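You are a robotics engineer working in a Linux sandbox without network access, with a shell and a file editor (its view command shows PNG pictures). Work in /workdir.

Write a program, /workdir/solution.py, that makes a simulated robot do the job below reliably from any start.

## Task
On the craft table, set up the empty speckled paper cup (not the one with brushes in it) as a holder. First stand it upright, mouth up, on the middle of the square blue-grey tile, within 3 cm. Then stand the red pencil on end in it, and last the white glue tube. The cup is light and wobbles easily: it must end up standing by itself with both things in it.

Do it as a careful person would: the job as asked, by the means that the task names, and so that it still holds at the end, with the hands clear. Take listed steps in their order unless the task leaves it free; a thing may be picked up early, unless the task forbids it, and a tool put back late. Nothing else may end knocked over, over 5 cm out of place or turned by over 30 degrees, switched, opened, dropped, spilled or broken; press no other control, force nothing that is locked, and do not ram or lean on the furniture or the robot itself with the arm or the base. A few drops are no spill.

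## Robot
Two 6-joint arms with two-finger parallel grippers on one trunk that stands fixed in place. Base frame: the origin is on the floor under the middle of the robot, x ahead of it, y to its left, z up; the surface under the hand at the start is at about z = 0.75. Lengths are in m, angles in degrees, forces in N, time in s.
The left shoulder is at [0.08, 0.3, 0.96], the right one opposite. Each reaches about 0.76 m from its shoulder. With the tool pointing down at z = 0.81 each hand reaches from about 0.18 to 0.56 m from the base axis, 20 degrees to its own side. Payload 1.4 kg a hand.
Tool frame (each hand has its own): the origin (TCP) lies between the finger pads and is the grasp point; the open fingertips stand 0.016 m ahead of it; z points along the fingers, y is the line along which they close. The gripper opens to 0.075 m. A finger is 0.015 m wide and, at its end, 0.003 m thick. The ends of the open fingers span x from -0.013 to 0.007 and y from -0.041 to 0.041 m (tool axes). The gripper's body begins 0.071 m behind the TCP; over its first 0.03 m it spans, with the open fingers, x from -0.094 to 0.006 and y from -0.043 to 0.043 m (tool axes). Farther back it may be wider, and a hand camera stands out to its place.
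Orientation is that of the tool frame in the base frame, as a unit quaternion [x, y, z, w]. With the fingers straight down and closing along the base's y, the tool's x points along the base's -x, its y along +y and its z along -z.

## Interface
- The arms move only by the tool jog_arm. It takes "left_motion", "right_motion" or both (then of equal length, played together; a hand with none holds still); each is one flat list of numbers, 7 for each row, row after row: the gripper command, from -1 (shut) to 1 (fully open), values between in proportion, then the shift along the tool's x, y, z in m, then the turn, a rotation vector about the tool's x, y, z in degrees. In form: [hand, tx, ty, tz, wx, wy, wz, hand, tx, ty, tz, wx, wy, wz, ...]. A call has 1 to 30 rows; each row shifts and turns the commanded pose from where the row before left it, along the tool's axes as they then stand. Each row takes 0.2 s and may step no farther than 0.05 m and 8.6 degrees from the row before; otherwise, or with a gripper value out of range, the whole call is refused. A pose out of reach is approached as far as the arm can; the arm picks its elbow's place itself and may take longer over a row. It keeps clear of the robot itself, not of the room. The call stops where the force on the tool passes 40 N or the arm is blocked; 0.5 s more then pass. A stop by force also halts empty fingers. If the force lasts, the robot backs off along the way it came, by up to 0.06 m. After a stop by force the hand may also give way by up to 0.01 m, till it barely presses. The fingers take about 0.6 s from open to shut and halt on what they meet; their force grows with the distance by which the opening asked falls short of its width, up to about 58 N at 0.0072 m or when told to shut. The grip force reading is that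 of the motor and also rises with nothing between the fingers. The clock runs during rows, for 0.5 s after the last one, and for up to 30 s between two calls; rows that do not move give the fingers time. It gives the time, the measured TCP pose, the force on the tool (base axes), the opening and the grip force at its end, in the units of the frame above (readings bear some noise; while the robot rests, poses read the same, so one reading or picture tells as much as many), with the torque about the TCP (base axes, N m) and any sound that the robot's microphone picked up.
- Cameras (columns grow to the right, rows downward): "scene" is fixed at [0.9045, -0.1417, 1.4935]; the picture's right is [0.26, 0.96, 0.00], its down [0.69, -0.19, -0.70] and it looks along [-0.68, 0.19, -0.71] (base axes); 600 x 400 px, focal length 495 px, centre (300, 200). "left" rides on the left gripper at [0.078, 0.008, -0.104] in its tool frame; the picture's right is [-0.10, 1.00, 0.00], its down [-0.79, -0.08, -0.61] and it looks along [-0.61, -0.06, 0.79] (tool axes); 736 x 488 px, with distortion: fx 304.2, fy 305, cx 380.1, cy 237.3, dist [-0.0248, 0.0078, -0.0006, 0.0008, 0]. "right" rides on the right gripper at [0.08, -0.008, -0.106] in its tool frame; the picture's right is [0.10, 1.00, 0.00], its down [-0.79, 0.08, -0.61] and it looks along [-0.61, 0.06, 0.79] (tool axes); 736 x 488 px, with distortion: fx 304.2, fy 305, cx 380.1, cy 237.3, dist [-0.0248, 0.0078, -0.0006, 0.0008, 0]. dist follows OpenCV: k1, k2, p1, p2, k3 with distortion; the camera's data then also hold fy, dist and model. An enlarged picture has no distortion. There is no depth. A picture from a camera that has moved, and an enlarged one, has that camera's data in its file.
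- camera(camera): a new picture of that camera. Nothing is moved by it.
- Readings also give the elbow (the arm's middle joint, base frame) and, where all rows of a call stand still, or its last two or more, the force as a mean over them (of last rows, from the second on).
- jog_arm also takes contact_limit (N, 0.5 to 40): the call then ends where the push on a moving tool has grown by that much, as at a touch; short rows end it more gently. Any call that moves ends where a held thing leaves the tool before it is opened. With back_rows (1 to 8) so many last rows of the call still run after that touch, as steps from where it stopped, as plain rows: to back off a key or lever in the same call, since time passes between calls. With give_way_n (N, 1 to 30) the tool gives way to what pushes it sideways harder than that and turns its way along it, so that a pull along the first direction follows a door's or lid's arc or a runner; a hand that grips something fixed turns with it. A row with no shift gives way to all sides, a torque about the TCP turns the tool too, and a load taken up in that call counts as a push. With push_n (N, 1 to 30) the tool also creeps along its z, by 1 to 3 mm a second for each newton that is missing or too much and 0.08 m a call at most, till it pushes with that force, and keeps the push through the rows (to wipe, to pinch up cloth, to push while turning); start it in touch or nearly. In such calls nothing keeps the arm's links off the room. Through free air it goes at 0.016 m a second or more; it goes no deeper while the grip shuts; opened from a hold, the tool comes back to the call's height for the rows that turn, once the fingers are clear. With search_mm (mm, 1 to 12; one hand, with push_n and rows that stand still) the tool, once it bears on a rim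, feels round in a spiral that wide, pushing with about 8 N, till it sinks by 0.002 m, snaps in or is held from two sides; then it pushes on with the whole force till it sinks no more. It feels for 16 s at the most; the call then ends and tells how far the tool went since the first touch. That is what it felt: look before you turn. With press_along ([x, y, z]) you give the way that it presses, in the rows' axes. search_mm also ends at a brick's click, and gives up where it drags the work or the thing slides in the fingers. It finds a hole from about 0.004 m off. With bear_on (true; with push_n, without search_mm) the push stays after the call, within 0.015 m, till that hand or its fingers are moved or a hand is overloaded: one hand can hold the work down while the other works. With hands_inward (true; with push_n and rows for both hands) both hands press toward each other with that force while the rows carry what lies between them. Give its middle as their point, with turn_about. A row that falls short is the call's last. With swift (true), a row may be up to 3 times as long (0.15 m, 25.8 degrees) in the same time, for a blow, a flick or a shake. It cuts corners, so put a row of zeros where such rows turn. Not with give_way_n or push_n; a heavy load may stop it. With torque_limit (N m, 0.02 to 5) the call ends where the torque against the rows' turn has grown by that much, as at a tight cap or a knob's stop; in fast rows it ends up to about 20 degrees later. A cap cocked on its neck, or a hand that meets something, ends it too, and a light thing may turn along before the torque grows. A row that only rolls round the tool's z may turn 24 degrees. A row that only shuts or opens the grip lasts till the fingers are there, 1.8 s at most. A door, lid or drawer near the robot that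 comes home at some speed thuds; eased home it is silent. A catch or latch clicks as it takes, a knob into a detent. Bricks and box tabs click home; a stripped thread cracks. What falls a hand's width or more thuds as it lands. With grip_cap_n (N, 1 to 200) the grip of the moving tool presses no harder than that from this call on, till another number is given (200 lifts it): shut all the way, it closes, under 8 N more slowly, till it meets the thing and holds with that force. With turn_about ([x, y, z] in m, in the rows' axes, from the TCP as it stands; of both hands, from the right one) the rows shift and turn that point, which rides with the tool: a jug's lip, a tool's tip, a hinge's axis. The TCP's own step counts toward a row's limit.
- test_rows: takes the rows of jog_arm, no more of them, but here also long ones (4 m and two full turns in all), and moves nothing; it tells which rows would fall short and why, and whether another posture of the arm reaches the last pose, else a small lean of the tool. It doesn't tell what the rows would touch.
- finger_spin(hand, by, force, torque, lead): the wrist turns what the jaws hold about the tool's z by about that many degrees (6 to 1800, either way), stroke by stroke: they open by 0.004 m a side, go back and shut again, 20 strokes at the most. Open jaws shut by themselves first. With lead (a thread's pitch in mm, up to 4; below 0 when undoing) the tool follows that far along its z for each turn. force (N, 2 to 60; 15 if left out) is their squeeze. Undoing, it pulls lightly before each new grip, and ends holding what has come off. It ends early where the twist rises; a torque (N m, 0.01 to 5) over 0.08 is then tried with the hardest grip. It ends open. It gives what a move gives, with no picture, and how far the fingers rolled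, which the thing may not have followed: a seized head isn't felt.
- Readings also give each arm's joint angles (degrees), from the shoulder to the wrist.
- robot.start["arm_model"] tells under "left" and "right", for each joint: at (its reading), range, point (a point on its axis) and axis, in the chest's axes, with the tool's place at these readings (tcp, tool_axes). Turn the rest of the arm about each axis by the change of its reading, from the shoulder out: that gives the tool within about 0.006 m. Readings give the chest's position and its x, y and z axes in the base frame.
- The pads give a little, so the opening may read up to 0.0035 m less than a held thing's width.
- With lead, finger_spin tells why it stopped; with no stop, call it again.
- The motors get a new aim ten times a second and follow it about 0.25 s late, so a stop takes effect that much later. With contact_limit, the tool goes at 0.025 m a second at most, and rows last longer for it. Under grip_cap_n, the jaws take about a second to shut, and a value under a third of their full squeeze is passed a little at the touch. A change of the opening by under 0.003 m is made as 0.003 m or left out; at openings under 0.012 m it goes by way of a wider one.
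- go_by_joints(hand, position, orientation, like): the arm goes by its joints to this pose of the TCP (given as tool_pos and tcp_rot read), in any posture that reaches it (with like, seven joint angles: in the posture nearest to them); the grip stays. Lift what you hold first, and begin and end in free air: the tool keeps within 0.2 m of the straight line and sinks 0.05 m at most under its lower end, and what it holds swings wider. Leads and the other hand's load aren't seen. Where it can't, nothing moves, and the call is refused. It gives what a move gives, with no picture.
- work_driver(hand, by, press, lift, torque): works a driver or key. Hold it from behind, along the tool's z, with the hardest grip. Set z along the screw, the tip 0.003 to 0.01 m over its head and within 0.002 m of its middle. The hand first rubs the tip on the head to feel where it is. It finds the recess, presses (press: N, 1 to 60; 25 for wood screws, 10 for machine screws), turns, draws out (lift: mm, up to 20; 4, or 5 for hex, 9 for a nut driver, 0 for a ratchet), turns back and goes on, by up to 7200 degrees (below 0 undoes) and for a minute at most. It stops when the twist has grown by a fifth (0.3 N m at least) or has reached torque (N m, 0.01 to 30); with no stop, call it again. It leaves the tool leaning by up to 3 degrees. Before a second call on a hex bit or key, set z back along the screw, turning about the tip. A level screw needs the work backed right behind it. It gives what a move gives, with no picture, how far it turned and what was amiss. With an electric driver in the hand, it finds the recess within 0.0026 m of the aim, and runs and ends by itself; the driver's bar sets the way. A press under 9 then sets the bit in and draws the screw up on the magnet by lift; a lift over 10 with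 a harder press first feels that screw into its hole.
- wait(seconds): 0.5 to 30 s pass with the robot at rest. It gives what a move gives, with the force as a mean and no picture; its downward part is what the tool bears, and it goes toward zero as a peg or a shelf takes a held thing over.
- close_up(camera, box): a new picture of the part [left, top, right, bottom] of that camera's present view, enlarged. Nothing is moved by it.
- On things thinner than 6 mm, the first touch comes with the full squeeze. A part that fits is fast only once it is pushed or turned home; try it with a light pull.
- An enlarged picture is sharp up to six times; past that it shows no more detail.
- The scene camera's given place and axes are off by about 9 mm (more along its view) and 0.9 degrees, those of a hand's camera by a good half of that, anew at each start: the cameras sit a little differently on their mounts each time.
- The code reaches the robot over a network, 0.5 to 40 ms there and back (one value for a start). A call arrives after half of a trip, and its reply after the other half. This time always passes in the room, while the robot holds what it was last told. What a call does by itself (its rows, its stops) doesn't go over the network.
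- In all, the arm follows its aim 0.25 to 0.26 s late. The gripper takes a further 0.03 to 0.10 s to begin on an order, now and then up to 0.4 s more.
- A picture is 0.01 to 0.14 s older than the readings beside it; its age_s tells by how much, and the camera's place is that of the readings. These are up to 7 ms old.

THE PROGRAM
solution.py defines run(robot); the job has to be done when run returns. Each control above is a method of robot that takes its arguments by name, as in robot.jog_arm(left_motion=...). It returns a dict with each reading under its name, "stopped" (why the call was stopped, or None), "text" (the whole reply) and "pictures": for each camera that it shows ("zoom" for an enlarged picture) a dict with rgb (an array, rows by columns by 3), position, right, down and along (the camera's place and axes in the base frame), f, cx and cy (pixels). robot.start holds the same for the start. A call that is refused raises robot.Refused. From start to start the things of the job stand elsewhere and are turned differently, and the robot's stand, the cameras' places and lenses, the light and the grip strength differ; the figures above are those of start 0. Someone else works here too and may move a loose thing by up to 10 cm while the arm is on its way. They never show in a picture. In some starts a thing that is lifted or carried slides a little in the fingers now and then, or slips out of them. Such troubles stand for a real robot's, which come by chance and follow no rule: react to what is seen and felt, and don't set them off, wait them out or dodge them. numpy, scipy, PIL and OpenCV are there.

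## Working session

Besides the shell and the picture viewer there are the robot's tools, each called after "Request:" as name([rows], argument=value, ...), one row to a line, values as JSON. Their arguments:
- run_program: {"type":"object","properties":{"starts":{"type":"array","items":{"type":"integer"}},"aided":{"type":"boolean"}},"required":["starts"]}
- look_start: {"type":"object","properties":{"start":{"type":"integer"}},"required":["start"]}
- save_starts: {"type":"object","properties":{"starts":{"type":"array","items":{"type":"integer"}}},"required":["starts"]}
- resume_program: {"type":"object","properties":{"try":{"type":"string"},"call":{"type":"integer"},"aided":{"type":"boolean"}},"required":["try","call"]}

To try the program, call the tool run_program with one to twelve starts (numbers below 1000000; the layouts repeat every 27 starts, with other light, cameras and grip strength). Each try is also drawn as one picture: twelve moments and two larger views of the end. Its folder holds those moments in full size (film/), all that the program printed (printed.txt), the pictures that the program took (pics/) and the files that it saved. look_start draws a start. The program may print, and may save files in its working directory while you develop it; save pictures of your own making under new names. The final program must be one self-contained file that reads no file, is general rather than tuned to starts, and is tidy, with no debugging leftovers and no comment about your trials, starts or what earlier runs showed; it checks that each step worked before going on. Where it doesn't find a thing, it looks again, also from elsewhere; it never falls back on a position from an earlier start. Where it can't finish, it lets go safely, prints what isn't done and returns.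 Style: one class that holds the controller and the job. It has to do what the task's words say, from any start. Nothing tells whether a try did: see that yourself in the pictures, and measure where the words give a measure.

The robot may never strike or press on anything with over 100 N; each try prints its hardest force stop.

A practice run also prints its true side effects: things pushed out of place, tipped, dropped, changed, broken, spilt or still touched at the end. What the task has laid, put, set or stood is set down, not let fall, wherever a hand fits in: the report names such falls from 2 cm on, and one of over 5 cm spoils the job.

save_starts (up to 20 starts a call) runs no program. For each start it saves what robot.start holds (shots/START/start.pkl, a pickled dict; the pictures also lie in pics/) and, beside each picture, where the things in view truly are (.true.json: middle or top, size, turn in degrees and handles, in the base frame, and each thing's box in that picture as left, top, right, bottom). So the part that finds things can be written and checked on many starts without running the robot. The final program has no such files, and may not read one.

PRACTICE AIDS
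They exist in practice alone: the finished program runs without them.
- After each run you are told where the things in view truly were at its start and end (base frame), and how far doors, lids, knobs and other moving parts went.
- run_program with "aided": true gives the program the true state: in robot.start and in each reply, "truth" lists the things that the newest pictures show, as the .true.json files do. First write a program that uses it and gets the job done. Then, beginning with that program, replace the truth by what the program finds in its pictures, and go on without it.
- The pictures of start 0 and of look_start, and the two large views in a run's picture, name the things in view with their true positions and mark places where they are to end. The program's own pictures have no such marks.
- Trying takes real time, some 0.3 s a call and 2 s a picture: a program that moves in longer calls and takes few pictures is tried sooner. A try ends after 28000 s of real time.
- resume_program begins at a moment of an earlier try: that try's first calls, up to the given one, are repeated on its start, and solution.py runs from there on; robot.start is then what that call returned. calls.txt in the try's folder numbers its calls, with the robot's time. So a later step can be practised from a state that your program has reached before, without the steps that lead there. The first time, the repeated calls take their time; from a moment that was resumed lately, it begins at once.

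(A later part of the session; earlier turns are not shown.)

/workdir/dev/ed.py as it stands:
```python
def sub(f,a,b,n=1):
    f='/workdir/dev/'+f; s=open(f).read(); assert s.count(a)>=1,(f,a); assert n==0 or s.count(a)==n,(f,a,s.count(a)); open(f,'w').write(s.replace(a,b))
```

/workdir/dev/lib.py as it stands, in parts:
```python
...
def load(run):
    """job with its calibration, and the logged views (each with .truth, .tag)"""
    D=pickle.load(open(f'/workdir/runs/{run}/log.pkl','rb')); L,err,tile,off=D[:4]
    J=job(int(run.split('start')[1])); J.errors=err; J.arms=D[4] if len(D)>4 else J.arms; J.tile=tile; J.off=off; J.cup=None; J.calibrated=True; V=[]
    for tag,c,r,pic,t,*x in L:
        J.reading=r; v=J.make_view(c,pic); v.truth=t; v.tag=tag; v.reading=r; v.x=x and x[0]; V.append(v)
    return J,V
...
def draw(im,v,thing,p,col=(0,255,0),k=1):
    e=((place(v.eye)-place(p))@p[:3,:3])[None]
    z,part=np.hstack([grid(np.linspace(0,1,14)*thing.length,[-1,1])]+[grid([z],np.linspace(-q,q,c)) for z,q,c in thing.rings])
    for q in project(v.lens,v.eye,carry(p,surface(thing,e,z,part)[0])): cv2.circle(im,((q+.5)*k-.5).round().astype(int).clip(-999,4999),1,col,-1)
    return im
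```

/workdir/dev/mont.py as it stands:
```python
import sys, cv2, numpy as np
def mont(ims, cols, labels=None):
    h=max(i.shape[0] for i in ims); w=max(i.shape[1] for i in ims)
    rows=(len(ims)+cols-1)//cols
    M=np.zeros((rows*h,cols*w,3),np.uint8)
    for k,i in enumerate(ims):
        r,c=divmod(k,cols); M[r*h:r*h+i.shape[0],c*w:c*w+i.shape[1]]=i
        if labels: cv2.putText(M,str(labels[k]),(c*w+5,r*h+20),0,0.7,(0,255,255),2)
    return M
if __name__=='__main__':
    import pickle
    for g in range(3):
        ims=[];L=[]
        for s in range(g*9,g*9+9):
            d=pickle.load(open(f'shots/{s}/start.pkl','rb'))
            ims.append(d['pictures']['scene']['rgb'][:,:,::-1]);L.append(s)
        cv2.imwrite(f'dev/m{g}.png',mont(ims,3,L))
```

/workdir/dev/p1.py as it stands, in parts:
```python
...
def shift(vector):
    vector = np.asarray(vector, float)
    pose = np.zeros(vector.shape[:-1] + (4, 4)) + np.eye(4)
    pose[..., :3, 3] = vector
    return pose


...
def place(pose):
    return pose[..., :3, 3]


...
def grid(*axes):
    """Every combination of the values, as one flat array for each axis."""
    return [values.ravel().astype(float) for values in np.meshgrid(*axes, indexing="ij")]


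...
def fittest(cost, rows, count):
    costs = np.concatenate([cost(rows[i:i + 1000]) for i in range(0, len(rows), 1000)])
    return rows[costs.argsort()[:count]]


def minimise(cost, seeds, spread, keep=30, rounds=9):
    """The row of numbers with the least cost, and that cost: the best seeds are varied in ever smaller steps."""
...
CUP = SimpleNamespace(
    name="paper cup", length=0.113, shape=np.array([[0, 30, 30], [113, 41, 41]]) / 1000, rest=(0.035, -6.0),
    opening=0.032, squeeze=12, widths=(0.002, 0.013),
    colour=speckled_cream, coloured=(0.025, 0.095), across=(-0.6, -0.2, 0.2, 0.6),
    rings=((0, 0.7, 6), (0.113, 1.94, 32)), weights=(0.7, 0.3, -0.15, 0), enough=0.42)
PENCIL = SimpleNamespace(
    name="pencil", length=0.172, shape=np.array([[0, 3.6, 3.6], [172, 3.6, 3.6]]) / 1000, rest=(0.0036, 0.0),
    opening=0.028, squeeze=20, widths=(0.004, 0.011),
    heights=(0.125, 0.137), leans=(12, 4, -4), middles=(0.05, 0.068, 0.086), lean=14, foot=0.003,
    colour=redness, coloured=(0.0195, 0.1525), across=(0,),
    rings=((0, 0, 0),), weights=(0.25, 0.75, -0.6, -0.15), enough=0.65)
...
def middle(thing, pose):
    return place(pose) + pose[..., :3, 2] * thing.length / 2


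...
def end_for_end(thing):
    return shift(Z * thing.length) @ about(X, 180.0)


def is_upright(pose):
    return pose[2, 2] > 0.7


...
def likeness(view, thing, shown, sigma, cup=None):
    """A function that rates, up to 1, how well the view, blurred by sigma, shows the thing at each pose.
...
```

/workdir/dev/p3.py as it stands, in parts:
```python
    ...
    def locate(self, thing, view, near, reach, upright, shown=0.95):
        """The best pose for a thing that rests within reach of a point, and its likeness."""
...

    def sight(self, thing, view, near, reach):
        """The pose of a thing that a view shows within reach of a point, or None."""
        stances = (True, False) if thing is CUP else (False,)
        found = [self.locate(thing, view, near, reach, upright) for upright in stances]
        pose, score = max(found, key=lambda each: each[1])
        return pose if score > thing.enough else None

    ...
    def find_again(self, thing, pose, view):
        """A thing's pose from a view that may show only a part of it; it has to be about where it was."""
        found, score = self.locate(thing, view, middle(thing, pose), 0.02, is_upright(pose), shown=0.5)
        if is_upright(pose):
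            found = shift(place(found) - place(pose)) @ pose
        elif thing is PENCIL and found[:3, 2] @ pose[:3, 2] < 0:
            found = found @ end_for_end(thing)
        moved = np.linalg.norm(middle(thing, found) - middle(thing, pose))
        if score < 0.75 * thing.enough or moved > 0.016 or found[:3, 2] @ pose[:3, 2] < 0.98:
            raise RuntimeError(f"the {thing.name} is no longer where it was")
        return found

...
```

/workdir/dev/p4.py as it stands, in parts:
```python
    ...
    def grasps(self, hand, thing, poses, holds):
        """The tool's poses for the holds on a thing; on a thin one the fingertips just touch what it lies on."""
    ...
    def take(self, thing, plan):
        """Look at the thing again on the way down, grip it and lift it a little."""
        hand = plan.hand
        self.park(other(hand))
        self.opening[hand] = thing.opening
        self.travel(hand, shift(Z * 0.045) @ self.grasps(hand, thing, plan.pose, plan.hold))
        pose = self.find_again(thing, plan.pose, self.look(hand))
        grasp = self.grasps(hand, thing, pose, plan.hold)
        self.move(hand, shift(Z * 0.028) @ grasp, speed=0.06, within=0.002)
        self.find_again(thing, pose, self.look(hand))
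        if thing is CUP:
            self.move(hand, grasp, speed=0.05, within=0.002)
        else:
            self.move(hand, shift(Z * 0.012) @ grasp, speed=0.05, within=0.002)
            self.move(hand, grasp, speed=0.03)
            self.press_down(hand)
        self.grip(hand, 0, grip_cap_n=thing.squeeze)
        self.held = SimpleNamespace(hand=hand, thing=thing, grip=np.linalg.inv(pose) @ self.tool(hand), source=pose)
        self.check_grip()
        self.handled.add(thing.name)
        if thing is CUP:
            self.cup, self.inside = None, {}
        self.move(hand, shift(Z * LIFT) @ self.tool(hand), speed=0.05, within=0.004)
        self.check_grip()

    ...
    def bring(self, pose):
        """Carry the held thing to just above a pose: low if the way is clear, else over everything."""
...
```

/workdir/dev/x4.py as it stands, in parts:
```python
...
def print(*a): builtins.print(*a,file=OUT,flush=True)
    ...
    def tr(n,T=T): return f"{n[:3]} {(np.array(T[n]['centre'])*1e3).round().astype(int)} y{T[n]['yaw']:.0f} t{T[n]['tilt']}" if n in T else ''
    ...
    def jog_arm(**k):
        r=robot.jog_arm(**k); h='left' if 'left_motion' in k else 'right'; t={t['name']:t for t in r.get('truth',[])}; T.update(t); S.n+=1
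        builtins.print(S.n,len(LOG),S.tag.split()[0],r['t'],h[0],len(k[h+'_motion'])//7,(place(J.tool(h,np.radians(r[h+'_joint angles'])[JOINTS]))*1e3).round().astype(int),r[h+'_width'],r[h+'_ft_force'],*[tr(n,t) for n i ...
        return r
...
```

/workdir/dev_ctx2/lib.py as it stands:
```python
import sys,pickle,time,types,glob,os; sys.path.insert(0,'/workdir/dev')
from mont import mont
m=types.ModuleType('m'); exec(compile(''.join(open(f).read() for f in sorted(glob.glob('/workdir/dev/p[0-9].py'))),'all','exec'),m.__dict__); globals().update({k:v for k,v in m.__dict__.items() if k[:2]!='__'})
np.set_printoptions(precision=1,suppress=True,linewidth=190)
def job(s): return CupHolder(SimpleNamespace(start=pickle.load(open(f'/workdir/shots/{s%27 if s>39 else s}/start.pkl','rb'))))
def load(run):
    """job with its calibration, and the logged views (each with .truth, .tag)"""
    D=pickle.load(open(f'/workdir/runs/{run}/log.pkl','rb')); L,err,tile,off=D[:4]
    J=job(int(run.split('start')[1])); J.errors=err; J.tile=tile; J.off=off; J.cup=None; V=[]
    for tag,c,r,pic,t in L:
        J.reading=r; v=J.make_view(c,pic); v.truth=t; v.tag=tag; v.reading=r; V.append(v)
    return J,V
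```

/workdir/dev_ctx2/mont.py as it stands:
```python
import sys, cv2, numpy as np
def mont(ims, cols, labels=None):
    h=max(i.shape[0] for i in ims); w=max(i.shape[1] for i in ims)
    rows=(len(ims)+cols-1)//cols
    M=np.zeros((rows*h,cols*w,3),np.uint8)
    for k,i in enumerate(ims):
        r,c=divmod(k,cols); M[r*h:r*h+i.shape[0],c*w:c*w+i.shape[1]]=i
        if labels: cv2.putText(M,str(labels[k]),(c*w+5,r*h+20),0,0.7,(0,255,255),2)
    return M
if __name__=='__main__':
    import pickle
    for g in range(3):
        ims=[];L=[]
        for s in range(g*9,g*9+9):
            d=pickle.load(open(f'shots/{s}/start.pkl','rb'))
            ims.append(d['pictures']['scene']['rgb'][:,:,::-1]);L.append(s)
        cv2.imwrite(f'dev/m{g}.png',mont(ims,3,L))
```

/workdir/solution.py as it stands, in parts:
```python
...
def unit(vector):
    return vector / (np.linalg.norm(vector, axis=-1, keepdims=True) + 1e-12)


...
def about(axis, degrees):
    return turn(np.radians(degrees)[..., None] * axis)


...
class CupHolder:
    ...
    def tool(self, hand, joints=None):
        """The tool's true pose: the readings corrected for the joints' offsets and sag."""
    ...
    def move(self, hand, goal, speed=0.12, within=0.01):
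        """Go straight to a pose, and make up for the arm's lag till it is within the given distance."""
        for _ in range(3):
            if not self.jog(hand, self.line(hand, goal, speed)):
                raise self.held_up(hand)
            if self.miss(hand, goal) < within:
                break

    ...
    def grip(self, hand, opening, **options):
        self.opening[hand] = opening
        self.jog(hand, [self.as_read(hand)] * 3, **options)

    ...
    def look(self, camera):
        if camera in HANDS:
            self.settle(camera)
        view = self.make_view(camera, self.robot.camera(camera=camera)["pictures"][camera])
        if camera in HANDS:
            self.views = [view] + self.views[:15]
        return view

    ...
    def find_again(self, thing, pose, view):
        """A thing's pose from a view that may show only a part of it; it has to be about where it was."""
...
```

Request:
resume_program(try="017_start120", call=183, aided=true)

```text
start 120: the program ran to its end; ended at 364 s after 8 calls; force stops 0; side effects: glue tube is still touched; picture: runs/020_start120/film.png
truly, at the start (base frame, m): paper cup middle [0.602, 0.018, 0.806], turned -90.0 degrees; work tile top [0.42, 0.0, 0.756], turned -90.0 degrees; pencil middle [0.461, 0.178, 0.754], turned 161.0 degrees; glue tube middle [0.441, -0.147, 0.756], turned -86.0 degrees; unpainted heart middle [0.434, 0.3, 0.754], turned -80.0 degrees; mobile phone middle [0.377, -0.349, 0.755], turned -83.0 degrees; unpainted bear middle [0.371, 0.26, 0.754], turned -75.0 degrees; clay cat charm middle [0.46, -0.29, 0.757], turned -90.0 degrees; unpainted bear middle [0.351, 0.33, 0.754], turned -110.0 degrees; yellow swivel ring middle [0.455, -0.267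, 0.752], turned to -0.0 degrees (shut -100.0, open 100.0); phone side button middle [0.412, -0.384, 0.755], slid to -0.0 (shut 0.0, open 0.001); unpainted heart middle [0.449, 0.366, 0.754], turned -125.0 degrees; bear key charm middle [0.446, -0.217, 0.754], turned -90.0 degrees; acrylic clay roller middle [0.41, 0.443, 0.762], turned -87.0 degrees; clay star bead middle [0.462, -0.166, 0.754], turned -91.0 degrees; case snap tab middle [0.57, -0.202, 0.817], turned to -0.0 degrees (shut 0.0, open 25.0)
truly, at the end (base frame, m): paper cup middle [0.425, -0.002, 0.812], turned -97.0 degrees; work tile top [0.42, 0.0, 0.756], turned -90.0 degrees; pencil middle [0.446, -0.021, 0.845], turned 138.0 degrees; glue tube middle [0.368, -0.153, 0.864], turned -87.0 degrees; glue cap middle [0.411, -0.151, 0.89], turned -87.0 degrees; clay star bead middle [0.462, -0.166, 0.754], turned -91.0 degrees; bear key charm middle [0.446, -0.217, 0.754], turned -90.0 degrees; blue clasp gate middle [0.455, -0.097, 0.752], turned to -0.0 degrees (shut 0.0, open 28.0); star key clasp middle [0.461, -0.102, 0.752], turned -90.0 degrees; blue swivel ring middle [0.467, -0.09, 0.752], turned to -0.0 degrees (shut 0.0, open 360.0); unpainted bear middle [0.351, 0.33, 0.754], turned -110.0 degrees; unpainted bear middle [0.371, 0.26, 0.754], turned -75.0 degrees; unpainted heart middle [0.434, 0.3, 0.754], turned -80.0 degrees; yellow swivel ring middle [0.455, -0.267, 0.752], turned to -0.0 degrees (shut -100.0, open 100.0); case snap tab middle [0.57, -0.202, 0.817], turned to -0.0 degrees (shut 0.0, open 25.0); unpainted heart middle [0.449, 0.366, 0.754], turned -125.0 degrees
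truly, parts that move: yellow swivel ring turns from -100 (shut) to 100 (open) degrees: -0 at the start, -0 to -0 on the way, -0 at the end; phone side button slides from 0 (shut) to 1 (open) mm: -0 at the start, -0 to -0 on the way, -0 at the end; case snap tab turns from 0 (shut) to 25 (open) degrees: -0 at the start, -0 to -0 on the way, -0 at the end; blue clasp gate turns from 0 (shut) to 28 (open) degrees: -0 at the start, -0 to -0 on the way, -0 at the end; blue swivel ring turns from 0 (shut) to 360 (open) degrees: -0 at the start, -0 to -0 on the way, -0 at the end; case lid turns from 0 (shut) to 136 (open) degrees: 136.2 at the start, 136.2 to 136.2 on the way, 136.2 at the end; box flap turns from 178 (shut) to 0 (open) degrees: -0 at the start, -0 to -0 on the way, -0 at the end; pliers handle turns from 0 (shut) to 34 (open) degrees: -0 at the start, -0 to -0 on the way, -0 at the end
353.3 0.0163 16.0 [0.4141, -0.148, 0.7983]
up 355.5 0.0144 5.9 [0.4131, -0.148, 0.8191] None [([0.391, -0.15, 0.78], 58)]
up 357.8 0.0135 16.3 [0.4145, -0.1471, 0.8443] None [([0.393, -0.148, 0.804], 57)]
up 360.0 0.0135 16.5 [0.4138, -0.1472, 0.8677] None [([0.392, -0.148, 0.828], 57)]
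shake 360.7 0.0135 16.0 [0.4137, -0.148, 0.8923] None [([0.392, -0.148, 0.852], 56)]
shake 361.4 0.0135 16.4 [0.4129, -0.1483, 0.8936] None [([0.391, -0.149, 0.854], 56)]
shake 362.2 0.0135 16.1 [0.4133, -0.1482, 0.9001] None [([0.392, -0.148, 0.86], 55)]
shake 362.9 0.0135 16.2 [0.4028, -0.1506, 0.9008] None [([0.381, -0.151, 0.861], 57)]
shake 363.7 0.0135 16.2 [0.3914, -0.1527, 0.9027] None [([0.368, -0.153, 0.864], 59)]
```

```bash
cd /workdir; cat dev/p[0-9].py > solution.py; cat >> solution.py <<'EOF'

def run(robot):
    r=robot.start
    R=Rotation.from_quat(r['right_tcp_rot']).as_matrix(); up=R.T@Z
    def show(n,r): print(n,r['t'],r['right_width'],r['right_gripper_force'],r['right_tool_pos'],r['stopped'],[(t['centre'],t['tilt']) for t in r.get('truth',[]) if t['name']=='glue tube'])
    show('grip',robot.jog_arm(right_motion=[-1,0,0,0,0,0,0]*3,grip_cap_n=45))
    for i in range(3): show('up',robot.jog_arm(right_motion=[-1,*(up*0.003),0,0,0]*8))
EOF
```

```text
(no output)
```

Request:
resume_program(try="017_start120", call=183, aided=true)

```text
start 120: the program ran to its end; ended at 362 s after 4 calls; force stops 0; side effects: none; picture: runs/021_start120/film.png
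truly, at the start (base frame, m): paper cup middle [0.602, 0.018, 0.806], turned -90.0 degrees; work tile top [0.42, 0.0, 0.756], turned -90.0 degrees; pencil middle [0.461, 0.178, 0.754], turned 161.0 degrees; glue tube middle [0.441, -0.147, 0.756], turned -86.0 degrees; unpainted heart middle [0.434, 0.3, 0.754], turned -80.0 degrees; mobile phone middle [0.377, -0.349, 0.755], turned -83.0 degrees; unpainted bear middle [0.371, 0.26, 0.754], turned -75.0 degrees; clay cat charm middle [0.46, -0.29, 0.757], turned -90.0 degrees; unpainted bear middle [0.351, 0.33, 0.754], turned -110.0 degrees; yellow swivel ring middle [0.455, -0.267, 0.752], turned to -0.0 degrees (shut -100.0, open 100.0); phone side button middle [0.412, -0.384, 0.755], slid to -0.0 (shut 0.0, open 0.001); unpainted heart middle [0.449, 0.366, 0.754], turned -125.0 degrees; bear key charm middle [0.446, -0.217, 0.754], turned -90.0 degrees; acrylic clay roller middle [0.41, 0.443, 0.762], turned -87.0 degrees; clay star bead middle [0.462, -0.166, 0.754], turned -91.0 degrees; case snap tab middle [0.57, -0.202, 0.817], turned to -0.0 degrees (shut 0.0, open 25.0)
truly, at the end (base frame, m): paper cup middle [0.425, -0.002, 0.812], turned -97.0 degrees; work tile top [0.42, 0.0, 0.756], turned -90.0 degrees; pencil middle [0.446, -0.021, 0.845], turned 138.0 degrees; glue tube middle [0.398, -0.146, 0.756], turned -86.0 degrees; glue cap middle [0.448, -0.142, 0.759], turned -86.0 degrees; clay star bead middle [0.462, -0.166, 0.754], turned -91.0 degrees; star key clasp middle [0.461, -0.102, 0.752], turned -90.0 degrees; blue clasp gate middle [0.455, -0.097, 0.752], turned to -0.0 degrees (shut 0.0, open 28.0); bear key charm middle [0.446, -0.217, 0.754], turned -90.0 degrees; blue swivel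 ring middle [0.467, -0.09, 0.752], turned to -0.0 degrees (shut 0.0, open 360.0); yellow swivel ring middle [0.455, -0.267, 0.752], turned to -0.0 degrees (shut -100.0, open 100.0); case snap tab middle [0.57, -0.202, 0.817], turned to -0.0 degrees (shut 0.0, open 25.0); crumpled tissue middle [0.543, -0.089, 0.757]; pliers handle middle [0.554, -0.109, 0.754], turned to -0.0 degrees (shut 0.0, open 34.0); clay cat charm middle [0.46, -0.29, 0.757], turned -90.0 degrees; glazed work tile middle [0.42, 0.0, 0.753], turned -90.0 degrees
truly, parts that move: yellow swivel ring turns from -100 (shut) to 100 (open) degrees: -0 at the start, -0 to -0 on the way, -0 at the end; phone side button slides from 0 (shut) to 1 (open) mm: -0 at the start, -0 to -0 on the way, -0 at the end; case snap tab turns from 0 (shut) to 25 (open) degrees: -0 at the start, -0 to -0 on the way, -0 at the end; chain link turns from -100 (shut) to 100 (open) degrees: -0.1 at the start, -0.1 to -0.1 on the way, -0.1 at the end; chain link turns from -100 (shut) to 100 (open) degrees: -0 at the start, -0 to -0 on the way, -0 at the end; chain link turns from -100 (shut) to 100 (open) degrees: 1.1 at the start, 1.1 to 1.1 on the way, 1.1 at the end; charm clasp turns from 0 (shut) to 360 (open) degrees: 0 at the start, 0 to 0 on the way, 0 at the end; pliers handle turns from 0 (shut) to 34 (open) degrees: -0 at the start, -0 to -0 on the way, -0 at the end
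grip 354.5 0.016 41.5 [0.4139, -0.1473, 0.7997] None [([0.383, -0.15, 0.787], 86)]
up 357.5 0.0 33.2 [0.4132, -0.1477, 0.8212] stopped in row 8 (right hand): the held thing left the tool; the commanded pose is now the measured one [([0.398, -0.146, 0.756], 86)]
up 359.6 0.0 33.2 [0.411, -0.1487, 0.8367] None [([0.398, -0.146, 0.756], 86)]
up 361.8 0.0 33.1 [0.4117, -0.1484, 0.8609] None [([0.398, -0.146, 0.756], 86)]
```

```bash
cd /workdir/dev; head -8 ../runs/017_start128/out.txt; cat > t34.py <<'EOF'
from lib import *
ims=[]
for run,n in (('017_start123',3),('017_start122',2),('017_start128',1)):
    J,V=load(run); idx=[i for i,v in enumerate(V) if v.tag=='pre paper cup'][:n]
    f=[v for v in V if v.tag=='find paper cup'][2]; 
    pose=J.sight(CUP,V[idx[0]-1],place(V[idx[0]-1].eye),.35)
    for i in idx:
        v=V[i]; p,s=J.locate(CUP,v,place(pose),.02,True,shown=.5); s0=likeness(v,CUP,.5,.8)(pose[None])[0]
        print(run,i,(place(p)-place(pose))*1e3,round(s,2),round(s0,2))
        ims.append(draw(draw(show(v),v,CUP,pose),v,CUP,p,(0,0,255)))
cv2.imwrite('m0.png',cv2.resize(np.vstack([np.hstack(ims[i:i+2]) for i in (0,2,4)]),None,fx=.9,fy=.9))
EOF
python t34.py
```

```text
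cal 0.44 [0. 0. 0.]
12 found pap 0.65 [600  68 806]  
 plan l 0.5 [  0.  38. 108.] [ 77.  -7. -64.]
Trouble: the paper cup is no longer where it was.
19 found pap 0.70 [606 169 806]  
 plan l 0.2 [  0.  38. 108.] [ 77.  -7. -64.]
 again pap 0.53 [-4.  3.  0.]
 again pap 0.49 [-6.  2.  0.]
017_start123 13 [-13.    7.9   0. ] 0.36 0.22
017_start123 14 [-29.9  15.9   0. ] 0.41 0.22
017_start123 15 [ 3.1 -5.9  0. ] 0.67 0.37
017_start122 12 [-5.9  4.7  0. ] 0.35 0.2
017_start122 13 [-15.    8.7   0. ] 0.44 0.16
017_start128 12 [-14.4  -2.2   0. ] 0.14 0.01Traceback (most recent call last):
  File "/workdir/dev/t34.py", line 11, in <module>
    cv2.imwrite('m0.png',cv2.resize(np.vstack([np.hstack(ims[i:i+2]) for i in (0,2,4)]),None,fx=.9,fy=.9))
                                               ~~~~~~~~~^^^^^^^^^^^^
    return _nx.concatenate(arrs, 1, dtype=dtype, casting=casting)
           ~~~~~~~~~~~~~~~^^^^^^^^^^^^^^^^^^^^^^^^^^^^^^^^^^^^^^^
ValueError: all the input array dimensions except for the concatenation axis must match exactly, but along dimension 0, the array at index 0 has size 400 and the array at index 1 has size 488
```

View /workdir/dev/m0.png

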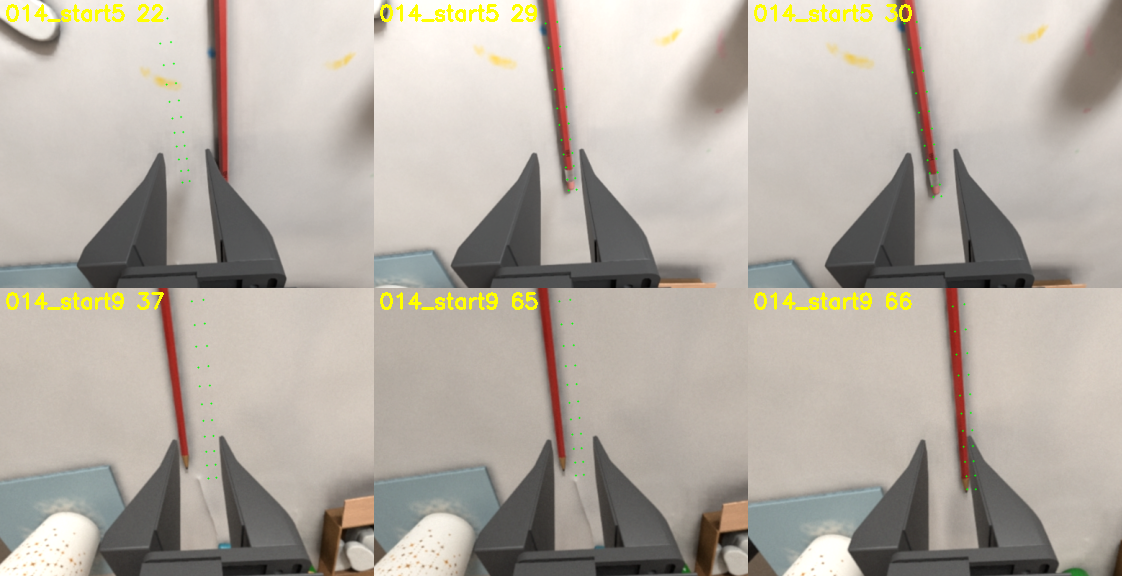

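```bash
cd /workdir/dev; sed -i "s/if v.tag=='pre paper cup'\]/if v.tag=='pre paper cup' and v.camera!='scene']/; s/('017_start123',3),('017_start122',2),('017_start128',1)/('017_start123',2),('017_start122',2),('017_start119',2)/" t34.py; python t34.py
```

```text
017_start123 13 [-13.    7.9   0. ] 0.36 0.22
017_start123 14 [-29.9  15.9   0. ] 0.41 0.22
017_start122 12 [-5.9  4.7  0. ] 0.35 0.2
017_start122 13 [-15.    8.7   0. ] 0.44 0.16
017_start119 13 [-2.4  2.4  0. ] 0.58 0.34
017_start119 14 [-7.3  2.6  0. ] 0.57 0.26
```

View /workdir/dev/m0.png

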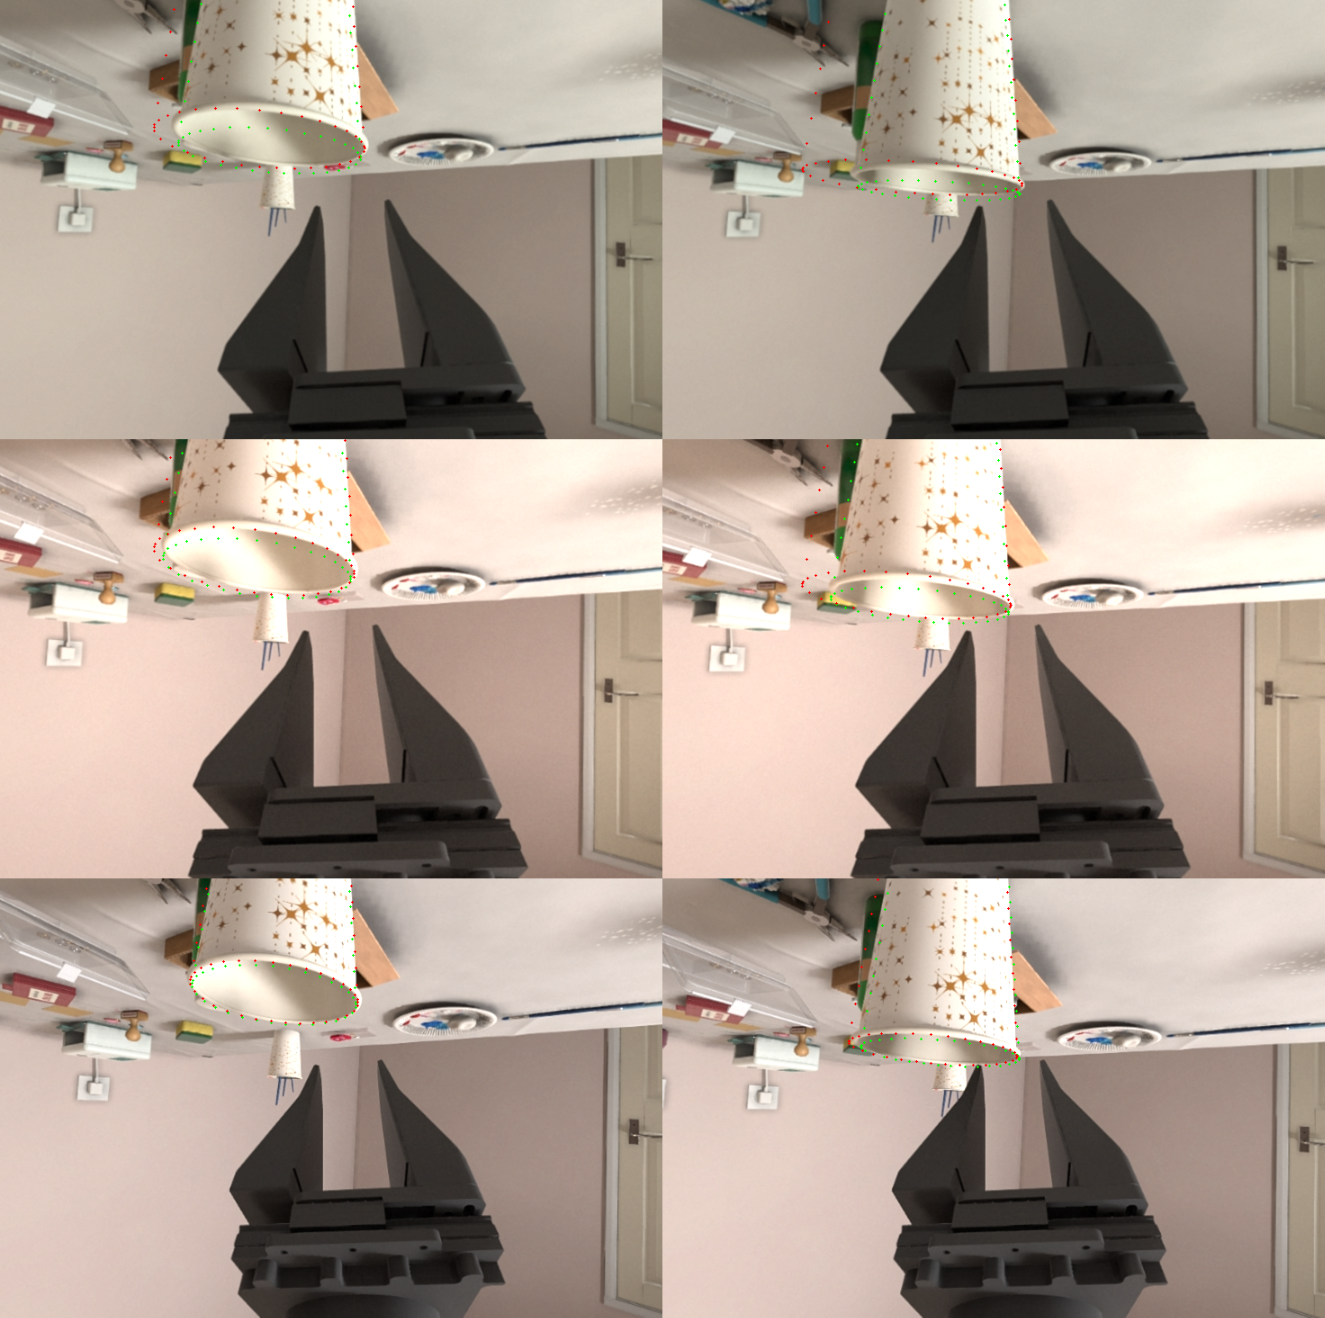

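```bash
cd /workdir/dev; python - <<'EOF'
from ed import sub
sub('p3.py','''        found, score = self.locate(thing, view, middle(thing, pose), 0.02, is_upright(pose), shown=0.5)
        if is_upright(pose):
            found = shift(place(found) - place(pose)) @ pose
        elif thing is PENCIL and found[:3, 2] @ pose[:3, 2] < 0:
            found = found @ end_for_end(thing)
''','''        if is_upright(pose):
            found, score = self.locate_from_side(pose, view)
        else:
            found, score = self.locate(thing, view, middle(thing, pose), 0.02, False, shown=0.5)
        if thing is PENCIL and found[:3, 2] @ pose[:3, 2] < 0:
            found = found @ end_for_end(thing)
''')
sub('p3.py','''    def sight(self, thing''','''    def locate_from_side(self, pose, view):
        """The best pose for the standing cup near a given one, and its likeness; the camera's height may be off."""

        def cost(sigma):
            score = likeness(view, CUP, 0.5, sigma)
            return lambda offsets: 0.02 * (offsets[:, 2] / 0.008) ** 2 - score(shift(offsets) @ pose)

        ticks = np.arange(-0.021, 0.022, 0.003)
        seeds = fittest(cost(2.0), np.transpose(grid(ticks, ticks, np.arange(-0.01, 0.011, 0.002))), 300)
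        best, least = minimise(cost(0.8), seeds, [0.002, 0.002, 0.0015], keep=60)
        return shift(best) @ pose, -least

    def sight(self, thing''')
EOF
cat > t35.py <<'EOF'
from lib import *
for f in sorted(glob.glob('/workdir/runs/01[467]_*/log.pkl')):
    run=f.split('/')[-2]; J,V=load(run); out=[]
    for i,v in enumerate(V):
        if v.camera=='scene': continue
        if v.tag=='pre paper cup' and not v.x['held'] and V[i-1].camera!='scene' and V[i-2].camera!='scene':
            k=i-1 if V[i-1].tag.startswith('find') or V[i-1].tag=='stock' else i-2
            if V[k].tag=='pre paper cup' and k!=i-1 and V[k-1].tag=='pre paper cup': continue
            pose=v.x['cup']
        elif v.tag.startswith('held') and v.x['held'] and v.x['held'][1]!='paper cup' and v.camera!=v.x['held'][0] and V[i-1].camera==v.x['held'][0] and V[i-1].tag.startswith('held'): pose=v.x['cup']
        else: continue
        p,s=J.locate_from_side(pose,v); q,t=J.locate(CUP,v,place(pose),.02,True,shown=.5)
        out.append(f"{v.tag[:1]}{v.tag.split()[1][0]} {t:.2f}>{s:.2f} "+','.join(str(int(round(a))) for a in (place(p)-place(pose))*1e3))
    print(run[9:],' | '.join(out),flush=True)
EOF
timeout 570 python t35.py
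```

```text
0 pp 0.55>0.62 1,5,1 | pp 0.54>0.56 1,5,1 | hp 0.52>0.55 -1,3,-3 | hg 0.45>0.45 2,1,-1
16 pp 0.24>0.26 21,16,1 | pp 0.38>0.51 1,0,-5 | pp 0.43>0.59 1,-1,-4 | pp 0.37>0.49 1,1,-4 | pp 0.44>0.58 2,1,-4 | pp 0.38>0.49 3,0,-4 | pp 0.43>0.60 2,0,-5 | hp 0.60>0.60 1,1,-1 | hg 0.51>0.52 -2,2,2
22 pp 0.64>0.67 -2,-2,-1 | pp 0.64>0.64 -1,-2,0 | hp 0.56>0.56 -1,0,-1 | hg 0.59>0.61 -4,2,3
24 pp 0.49>0.60 0,2,-1 | pp 0.65>0.65 1,1,0 | hp 0.52>0.52 -2,-3,2 | hg 0.49>0.54 -2,4,4
5 pp 0.40>0.56 1,3,-3 | pp 0.46>0.64 1,3,-4 | hp 0.59>0.59 1,0,-1 | hg 0.55>0.56 -3,3,1 | hg 0.55>0.56 -3,3,1
9 pp 0.38>0.56 0,0,-4 | pp 0.47>0.64 -1,0,-3 | hp 0.56>0.56 0,0,-1 | hg 0.54>0.57 -1,4,4 | hg 0.55>0.58 -2,4,3
57 pp 0.36>0.53 3,1,-3 | pp 0.39>0.66 3,1,-3 | hp 0.59>0.61 2,1,-2 | hg 0.44>0.46 -2,2,3
58 pp 0.53>0.53 -2,1,0 | pp 0.46>0.55 -2,-1,-2 | hp 0.57>0.57 0,-1,1 | hg 0.39>0.42 -2,2,4
62 pp 0.40>0.54 1,3,-3 | pp 0.48>0.63 1,2,-3 | hp 0.66>0.66 1,0,0 | hg 0.48>0.51 -2,2,2
67 pp 0.56>0.57 -2,2,0 | pp 0.59>0.63 -1,1,0 | hp 0.64>0.65 1,1,0 | hg 0.54>0.54 -2,3,2 | hg 0.54>0.54 -2,3,2
71 pp 0.54>0.54 -1,2,0 | pp 0.57>0.64 -1,1,-1 | hp 0.62>0.64 0,0,2 | hg 0.47>0.47 0,1,0
80 pp 0.55>0.59 -1,3,0 | pp 0.59>0.60 -1,3,0 | hp 0.63>0.63 1,1,1 | hg 0.47>0.50 -2,3,3
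118 pp 0.60>0.66 2,-1,-1 | pp 0.60>0.62 2,-2,-1 | hp 0.66>0.66 3,0,0 | hg 0.57>0.59 -2,2,2
119 pp 0.58>0.61 -1,2,-1 | pp 0.57>0.69 -2,0,-1 | hp 0.73>0.73 0,1,0 | hg 0.51>0.54 -1,2,3
120 pp 0.52>0.52 -2,1,0 | pp 0.51>0.59 0,-1,-2 | hp 0.67>0.68 2,-2,2 | hg 0.34>0.40 -2,2,5
122 pp 0.35>0.59 1,1,-4 | pp 0.44>0.59 1,1,-3 | hp 0.63>0.63 3,0,-1 | hg 0.48>0.50 -3,4,4
123 pp 0.36>0.55 -2,3,-4 | pp 0.41>0.54 -2,2,-4 | pp 0.31>0.53 -2,3,-4 | pp 0.34>0.52 -2,2,-5 | pp 0.45>0.55 -2,1,-3 | hp 0.66>0.66 1,-1,-1 | hg 0.57>0.63 -2,5,6
126 pp 0.42>0.54 -1,3,-2 | pp 0.46>0.60 0,2,-3 | hp 0.61>0.61 0,0,0 | hg 0.42>0.45 -2,6,4
127 pp 0.45>0.55 0,4,-2 | pp 0.50>0.60 0,4,-1 | hp 0.65>0.68 0,1,3
128 pp 0.14>0.20 22,3,-9 | pp 0.53>0.57 0,1,-2 | pp 0.49>0.60 0,1,-3 | hp 0.65>0.65 3,1,-2 | hg 0.52>0.56 -2,2,4
129 pp 0.44>0.50 2,-4,-2 | pp 0.56>0.65 -9,-2,2 | hp 0.71>0.71 -1,-2,0 | hg 0.50>0.55 -2,4,4
131 pp 0.54>0.55 -1,2,-1 | pp 0.58>0.66 -1,1,-1 | hp 0.63>0.63 2,-2,1 | hg 0.48>0.49 -2,2,2
```

```bash
cd /workdir/dev; python - <<'EOF'
from ed import sub
sub('p4.py','''        pose = self.find_again(thing, plan.pose, self.look(hand))
        grasp = self.grasps(hand, thing, pose, plan.hold)
        self.move(hand, shift(Z * 0.028) @ grasp, speed=0.06, within=0.002)
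        self.find_again(thing, pose, self.look(hand))
''','''        pose = self.find_again(thing, plan.pose, self.look(hand))
        for _ in range(3):
            aim = self.grasps(hand, thing, pose, plan.hold)
            self.move(hand, shift(Z * 0.028) @ aim, speed=0.06, within=0.002)
            pose = self.find_again(thing, pose, self.look(hand))
            grasp = self.grasps(hand, thing, pose, plan.hold)
            if np.linalg.norm(place(grasp) - place(aim)) < 0.005:
                break
''')
EOF
cat > f1.py <<'EOF'

def fault(J,T,S,wrap,tr):
    """tip the cup over once, near the tile"""
    real=J.plan_standing; S.first=True
    def plan():
        if not S.first: return real()
        S.first=False; h=J.held.hand
        k=int(abs(J.tile[0,3]*1e3))%3
        where=shift([0.05,0.10,0])@real() if k else real()
        J.bring(shift(Z*0.0)@where)
        d=unit(J.tool(h)[:3,2]*[1,1,0]); axis=[np.cross(Z,d),d,-np.cross(Z,d)][k]
        c=place(where)+Z*0.05
        J.move(h,shift(c)@about(axis,[55.,-50.,35.][k])@shift(-c)@J.tool(h),speed=.1)
        J.held=None; J.grip(h,.05); J.move(h,shift(Z*.06)@J.tool(h)); print('FAULT',k,tr('paper cup'))
        raise RuntimeError('tipped')
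    J.plan_standing=plan
EOF
cd ..; cat dev/p[0-9].py dev/x4.py dev/f1.py > solution.py
```

```text
(no output)
```

Request:
run_program(starts=[0,1,2], aided=true)

```text
start 0: the program ran to its end; ended at 596 s after 284 calls; force stops 0; side effects: none; picture: runs/022_start0/film.png
truly, at the start (base frame, m): paper cup middle [0.552, 0.018, 0.806], turned -90.0 degrees; work tile top [0.305, 0.085, 0.756], turned 94.0 degrees; pencil middle [0.509, 0.137, 0.754], turned 155.0 degrees; glue tube middle [0.391, -0.147, 0.756], turned -86.0 degrees; clay cat charm middle [0.41, -0.29, 0.757], turned -90.0 degrees; charm clasp middle [0.407, -0.287, 0.752], turned to 0.0 degrees (shut 0.0, open 360.0); unpainted heart middle [0.384, 0.3, 0.754], turned -80.0 degrees; yellow swivel ring middle [0.405, -0.267, 0.752], turned to -0.0 degrees (shut -100.0, open 100.0); unpainted heart middle [0.399, 0.366, 0.754], turned -125.0 degrees; bear key charm middle [0.396, -0.217, 0.754], turned -90.0 degrees; mobile phone middle [0.327, -0.349, 0.755], turned -83.0 degrees; unpainted bear middle [0.321, 0.26, 0.754], turned -75.0 degrees; phone side button middle [0.362, -0.384, 0.755], slid to -0.0 (shut 0.0, open 0.001); unpainted bear middle [0.301, 0.33, 0.754], turned -110.0 degrees; case snap tab middle [0.52, -0.202, 0.817], turned to -0.0 degrees (shut 0.0, open 25.0); findings case middle [0.516, -0.289, 0.758], turned -15.0 degrees
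truly, at the end (base frame, m): paper cup middle [0.306, 0.072, 0.812], turned -98.0 degrees; pencil middle [0.334, 0.067, 0.845], turned 21.0 degrees; glue tube middle [0.318, 0.083, 0.815], turned -57.0 degrees; clay cat charm middle [0.41, -0.29, 0.757], turned -90.0 degrees; yellow swivel ring middle [0.405, -0.267, 0.752], turned to -0.0 degrees (shut -100.0, open 100.0); unpainted heart middle [0.384, 0.3, 0.754], turned -80.0 degrees; mobile phone middle [0.327, -0.349, 0.755], turned -83.0 degrees; bear key charm middle [0.396, -0.217, 0.754], turned -90.0 degrees; unpainted bear middle [0.321, 0.26, 0.754], turned -75.0 degrees; unpainted heart middle [0.399, 0.366, 0.754], turned -125.0 degrees; unpainted bear middle [0.301, 0.33, 0.754], turned -110.0 degrees; case snap tab middle [0.52, -0.202, 0.817], turned to -0.0 degrees (shut 0.0, open 25.0); phone side button middle [0.362, -0.384, 0.755], slid to -0.0 (shut 0.0, open 0.001); case lid middle [0.533, -0.226, 0.786], turned to 136.2 degrees (shut 0.0, open 136.0); glue cap middle [0.332, 0.092, 0.862], turned -57.0 degrees; clay star bead middle [0.412, -0.166, 0.754], turned -91.0 degrees
truly, parts that move: charm clasp turns from 0 (shut) to 360 (open) degrees: 0 at the start, 0 to 0 on the way, 0 at the end; yellow swivel ring turns from -100 (shut) to 100 (open) degrees: -0 at the start, -0 to -0 on the way, -0 at the end; phone side button slides from 0 (shut) to 1 (open) mm: -0 at the start, -0 to -0 on the way, -0 at the end; case snap tab turns from 0 (shut) to 25 (open) degrees: -0 at the start, -0 to -0 on the way, -0 at the end; blue clasp gate turns from 0 (shut) to 28 (open) degrees: -0 at the start, -0 to -0 on the way, -0 at the end; blue swivel ring turns from 0 (shut) to 360 (open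) degrees: -0 at the start, -0 to -0 on the way, -0 at the end; case lid turns from 0 (shut) to 136 (open) degrees: 136.2 at the start, 136.2 to 136.2 on the way, 136.2 at the end; box flap turns from 178 (shut) to 0 (open) degrees: -0 at the start, -0 to -0 on the way, -0 at the end

start 1: the program ran to its end; ended at 499 s after 203 calls; force stops 0; side effects: cup tipped; picture: runs/022_start1/film.png
truly, at the start (base frame, m): paper cup middle [0.602, 0.018, 0.806], turned -90.0 degrees; work tile top [0.42, 0.0, 0.756], turned -90.0 degrees; pencil middle [0.391, 0.195, 0.754], turned -174.0 degrees; glue tube middle [0.441, -0.147, 0.756], turned -86.0 degrees; mobile phone middle [0.377, -0.349, 0.755], turned -83.0 degrees; clay cat charm middle [0.46, -0.29, 0.757], turned -90.0 degrees; unpainted heart middle [0.434, 0.3, 0.754], turned -80.0 degrees; unpainted bear middle [0.371, 0.26, 0.754], turned -75.0 degrees; unpainted bear middle [0.351, 0.33, 0.754], turned -110.0 degrees; yellow swivel ring middle [0.455, -0.267, 0.752], turned to -0.0 degrees (shut -100.0, open 100.0); phone side button middle [0.412, -0.384, 0.755], slid to -0.0 (shut 0.0, open 0.001); unpainted heart middle [0.449, 0.366, 0.754], turned -125.0 degrees; bear key charm middle [0.446, -0.217, 0.754], turned -90.0 degrees; acrylic clay roller middle [0.41, 0.443, 0.762], turned -87.0 degrees; clay star bead middle [0.462, -0.166, 0.754], turned -91.0 degrees; case snap tab middle [0.57, -0.202, 0.817], turned to -0.0 degrees (shut 0.0, open 25.0)
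truly, at the end (base frame, m): paper cup middle [0.425, 0.135, 0.786], turned -125.0 degrees; work tile top [0.42, 0.0, 0.756], turned -90.0 degrees; pencil middle [0.391, 0.195, 0.754], turned -174.0 degrees; glue tube middle [0.441, -0.147, 0.756], turned -86.0 degrees; mobile phone middle [0.377, -0.349, 0.755], turned -83.0 degrees; unpainted bear middle [0.371, 0.26, 0.754], turned -75.0 degrees; unpainted bear middle [0.351, 0.33, 0.754], turned -110.0 degrees; unpainted heart middle [0.434, 0.3, 0.754], turned -80.0 degrees; clay cat charm middle [0.46, -0.29, 0.757], turned -90.0 degrees; phone side button middle [0.412, -0.384, 0.755], slid to -0.0 (shut 0.0, open 0.001); yellow swivel ring middle [0.455, -0.267, 0.752], turned to -0.0 degrees (shut -100.0, open 100.0); unpainted heart middle [0.449, 0.366, 0.754], turned -125.0 degrees; bear key charm middle [0.446, -0.217, 0.754], turned -90.0 degrees; acrylic clay roller middle [0.41, 0.443, 0.762], turned -87.0 degrees; clay star bead middle [0.462, -0.166, 0.754], turned -91.0 degrees; case snap tab middle [0.57, -0.202, 0.817], turned to -0.0 degrees (shut 0.0, open 25.0)
truly, parts that move: yellow swivel ring turns from -100 (shut) to 100 (open) degrees: -0 at the start, -0 to -0 on the way, -0 at the end; phone side button slides from 0 (shut) to 1 (open) mm: -0 at the start, -0 to -0 on the way, -0 at the end; case snap tab turns from 0 (shut) to 25 (open) degrees: -0 at the start, -0 to -0 on the way, -0 at the end; blue clasp gate turns from 0 (shut) to 28 (open) degrees: -0 at the start, -0 to -0 on the way, -0 at the end; blue swivel ring turns from 0 (shut) to 360 (open) degrees: -0 at the start, -0 to -0 on the way, -0 at the end; case lid turns from 0 (shut) to 136 (open) degrees: 136.2 at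 the start, 136.2 to 136.2 on the way, 136.2 at the end; box flap turns from 178 (shut) to 0 (open) degrees: -0 at the start, -0 to -0 on the way, -0 at the end; pliers handle turns from 0 (shut) to 34 (open) degrees: -0 at the start, -0 to -0 on the way, -0 at the end

start 2: the program ran to its end; ended at 564 s after 260 calls; force stops 0; side effects: none; picture: runs/022_start2/film.png
truly, at the start (base frame, m): paper cup middle [0.602, 0.018, 0.806], turned -90.0 degrees; work tile top [0.354, -0.024, 0.756], turned 174.0 degrees; pencil middle [0.382, 0.124, 0.754], turned 31.0 degrees; glue tube middle [0.441, -0.147, 0.756], turned -86.0 degrees; unpainted heart middle [0.434, 0.3, 0.754], turned -80.0 degrees; mobile phone middle [0.377, -0.349, 0.755], turned -83.0 degrees; unpainted bear middle [0.371, 0.26, 0.754], turned -75.0 degrees; clay cat charm middle [0.46, -0.29, 0.757], turned -90.0 degrees; unpainted bear middle [0.351, 0.33, 0.754], turned -110.0 degrees; yellow swivel ring middle [0.455, -0.267, 0.752], turned to -0.0 degrees (shut -100.0, open 100.0); phone side button middle [0.412, -0.384, 0.755], slid to -0.0 (shut 0.0, open 0.001); unpainted heart middle [0.449, 0.366, 0.754], turned -125.0 degrees; bear key charm middle [0.446, -0.217, 0.754], turned -90.0 degrees; acrylic clay roller middle [0.41, 0.443, 0.762], turned -87.0 degrees; clay star bead middle [0.462, -0.166, 0.754], turned -91.0 degrees; case snap tab middle [0.57, -0.202, 0.817], turned to -0.0 degrees (shut 0.0, open 25.0)
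truly, at the end (base frame, m): paper cup middle [0.357, -0.024, 0.812], turned -113.0 degrees; work tile top [0.354, -0.024, 0.756], turned 174.0 degrees; pencil middle [0.373, -0.045, 0.845], turned -52.0 degrees; glue tube middle [0.359, -0.022, 0.811], turned -66.0 degrees; unpainted bear middle [0.371, 0.26, 0.754], turned -75.0 degrees; unpainted bear middle [0.351, 0.33, 0.754], turned -110.0 degrees; mobile phone middle [0.377, -0.349, 0.755], turned -83.0 degrees; unpainted heart middle [0.434, 0.3, 0.754], turned -80.0 degrees; clay cat charm middle [0.46, -0.29, 0.757], turned -90.0 degrees; yellow swivel ring middle [0.455, -0.267, 0.752], turned to -0.0 degrees (shut -100.0, open 100.0); phone side button middle [0.412, -0.384, 0.755], slid to -0.0 (shut 0.0, open 0.001); unpainted heart middle [0.449, 0.366, 0.754], turned -125.0 degrees; bear key charm middle [0.446, -0.217, 0.754], turned -90.0 degrees; acrylic clay roller middle [0.41, 0.443, 0.762], turned -87.0 degrees; clay star bead middle [0.462, -0.166, 0.754], turned -91.0 degrees; case snap tab middle [0.57, -0.202, 0.817], turned to -0.0 degrees (shut 0.0, open 25.0)
truly, parts that move: yellow swivel ring turns from -100 (shut) to 100 (open) degrees: -0 at the start, -0 to -0 on the way, -0 at the end; phone side button slides from 0 (shut) to 1 (open) mm: -0 at the start, -0 to -0 on the way, -0 at the end; case snap tab turns from 0 (shut) to 25 (open) degrees: -0 at the start, -0 to -0 on the way, -0 at the end; blue clasp gate turns from 0 (shut) to 28 (open) degrees: -0 at the start, -0 to -0 on the way, -0 at the end; blue swivel ring turns from 0 (shut) to 360 (open) degrees: -0 at the start, -0 to -0 on the way, -0 at the end; chain link turns from -100 (shut) to 100 (open) degrees: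 -0.1 at the start, -0.1 to -0 on the way, -0 at the end; chain link turns from -100 (shut) to 100 (open) degrees: -0 at the start, -0 to -0 on the way, -0 at the end; chain link turns from -100 (shut) to 100 (open) degrees: -0.1 at the start, -0.1 to -0.1 on the way, -0.1 at the end
```

```bash
cd /workdir; for s in 0 1 2; do echo == $s; awk '/FAULT/{p=1} p' runs/022_start$s/out.txt | cut -c1-170 | awk '/found pen/{exit} {print}' | head -24; done
```

```text
== 0
== 1
FAULT 2 pap [425 135 786] y-125 t84
Trouble: tipped.
22 found pap 0.73 [424 138 785] [-3  3 -1] LYING
Trouble: the paper cup is where neither hand can take it.
25 found pap 0.73 [425 137 785] [-3  2 -1] LYING
Trouble: the paper cup is where neither hand can take it.
28 found pap 0.72 [425 138 785] [-3  3 -1] LYING
Trouble: the paper cup is where neither hand can take it.
31 found pap 0.73 [425 138 785] [-3  3 -1] LYING
Trouble: the paper cup is where neither hand can take it.
34 found pap 0.72 [426 138 785] [-2  3 -1] LYING
Trouble: the paper cup is where neither hand can take it.
37 found pap 0.72 [424 138 785] [-4  3 -1] LYING
Trouble: the paper cup is where neither hand can take it.
40 found pap 0.72 [425 138 785] [-3  2 -1] LYING
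Trouble: the paper cup is where neither hand can take it.
43 found pap 0.73 [424 137 785] [-3  2 -1] LYING
Trouble: the paper cup is where neither hand can take it.
46 found pap 0.72 [424 137 785] [-4  2 -1] LYING
Trouble: the paper cup is where neither hand can take it.
49 found pap 0.72 [425 138 785] [-3  3 -1] LYING
Trouble: the paper cup is where neither hand can take it.
52 found pap 0.73 [424 138 785] [-3  3 -1] LYING
Trouble: the paper cup is where neither hand can take it.
== 2
```

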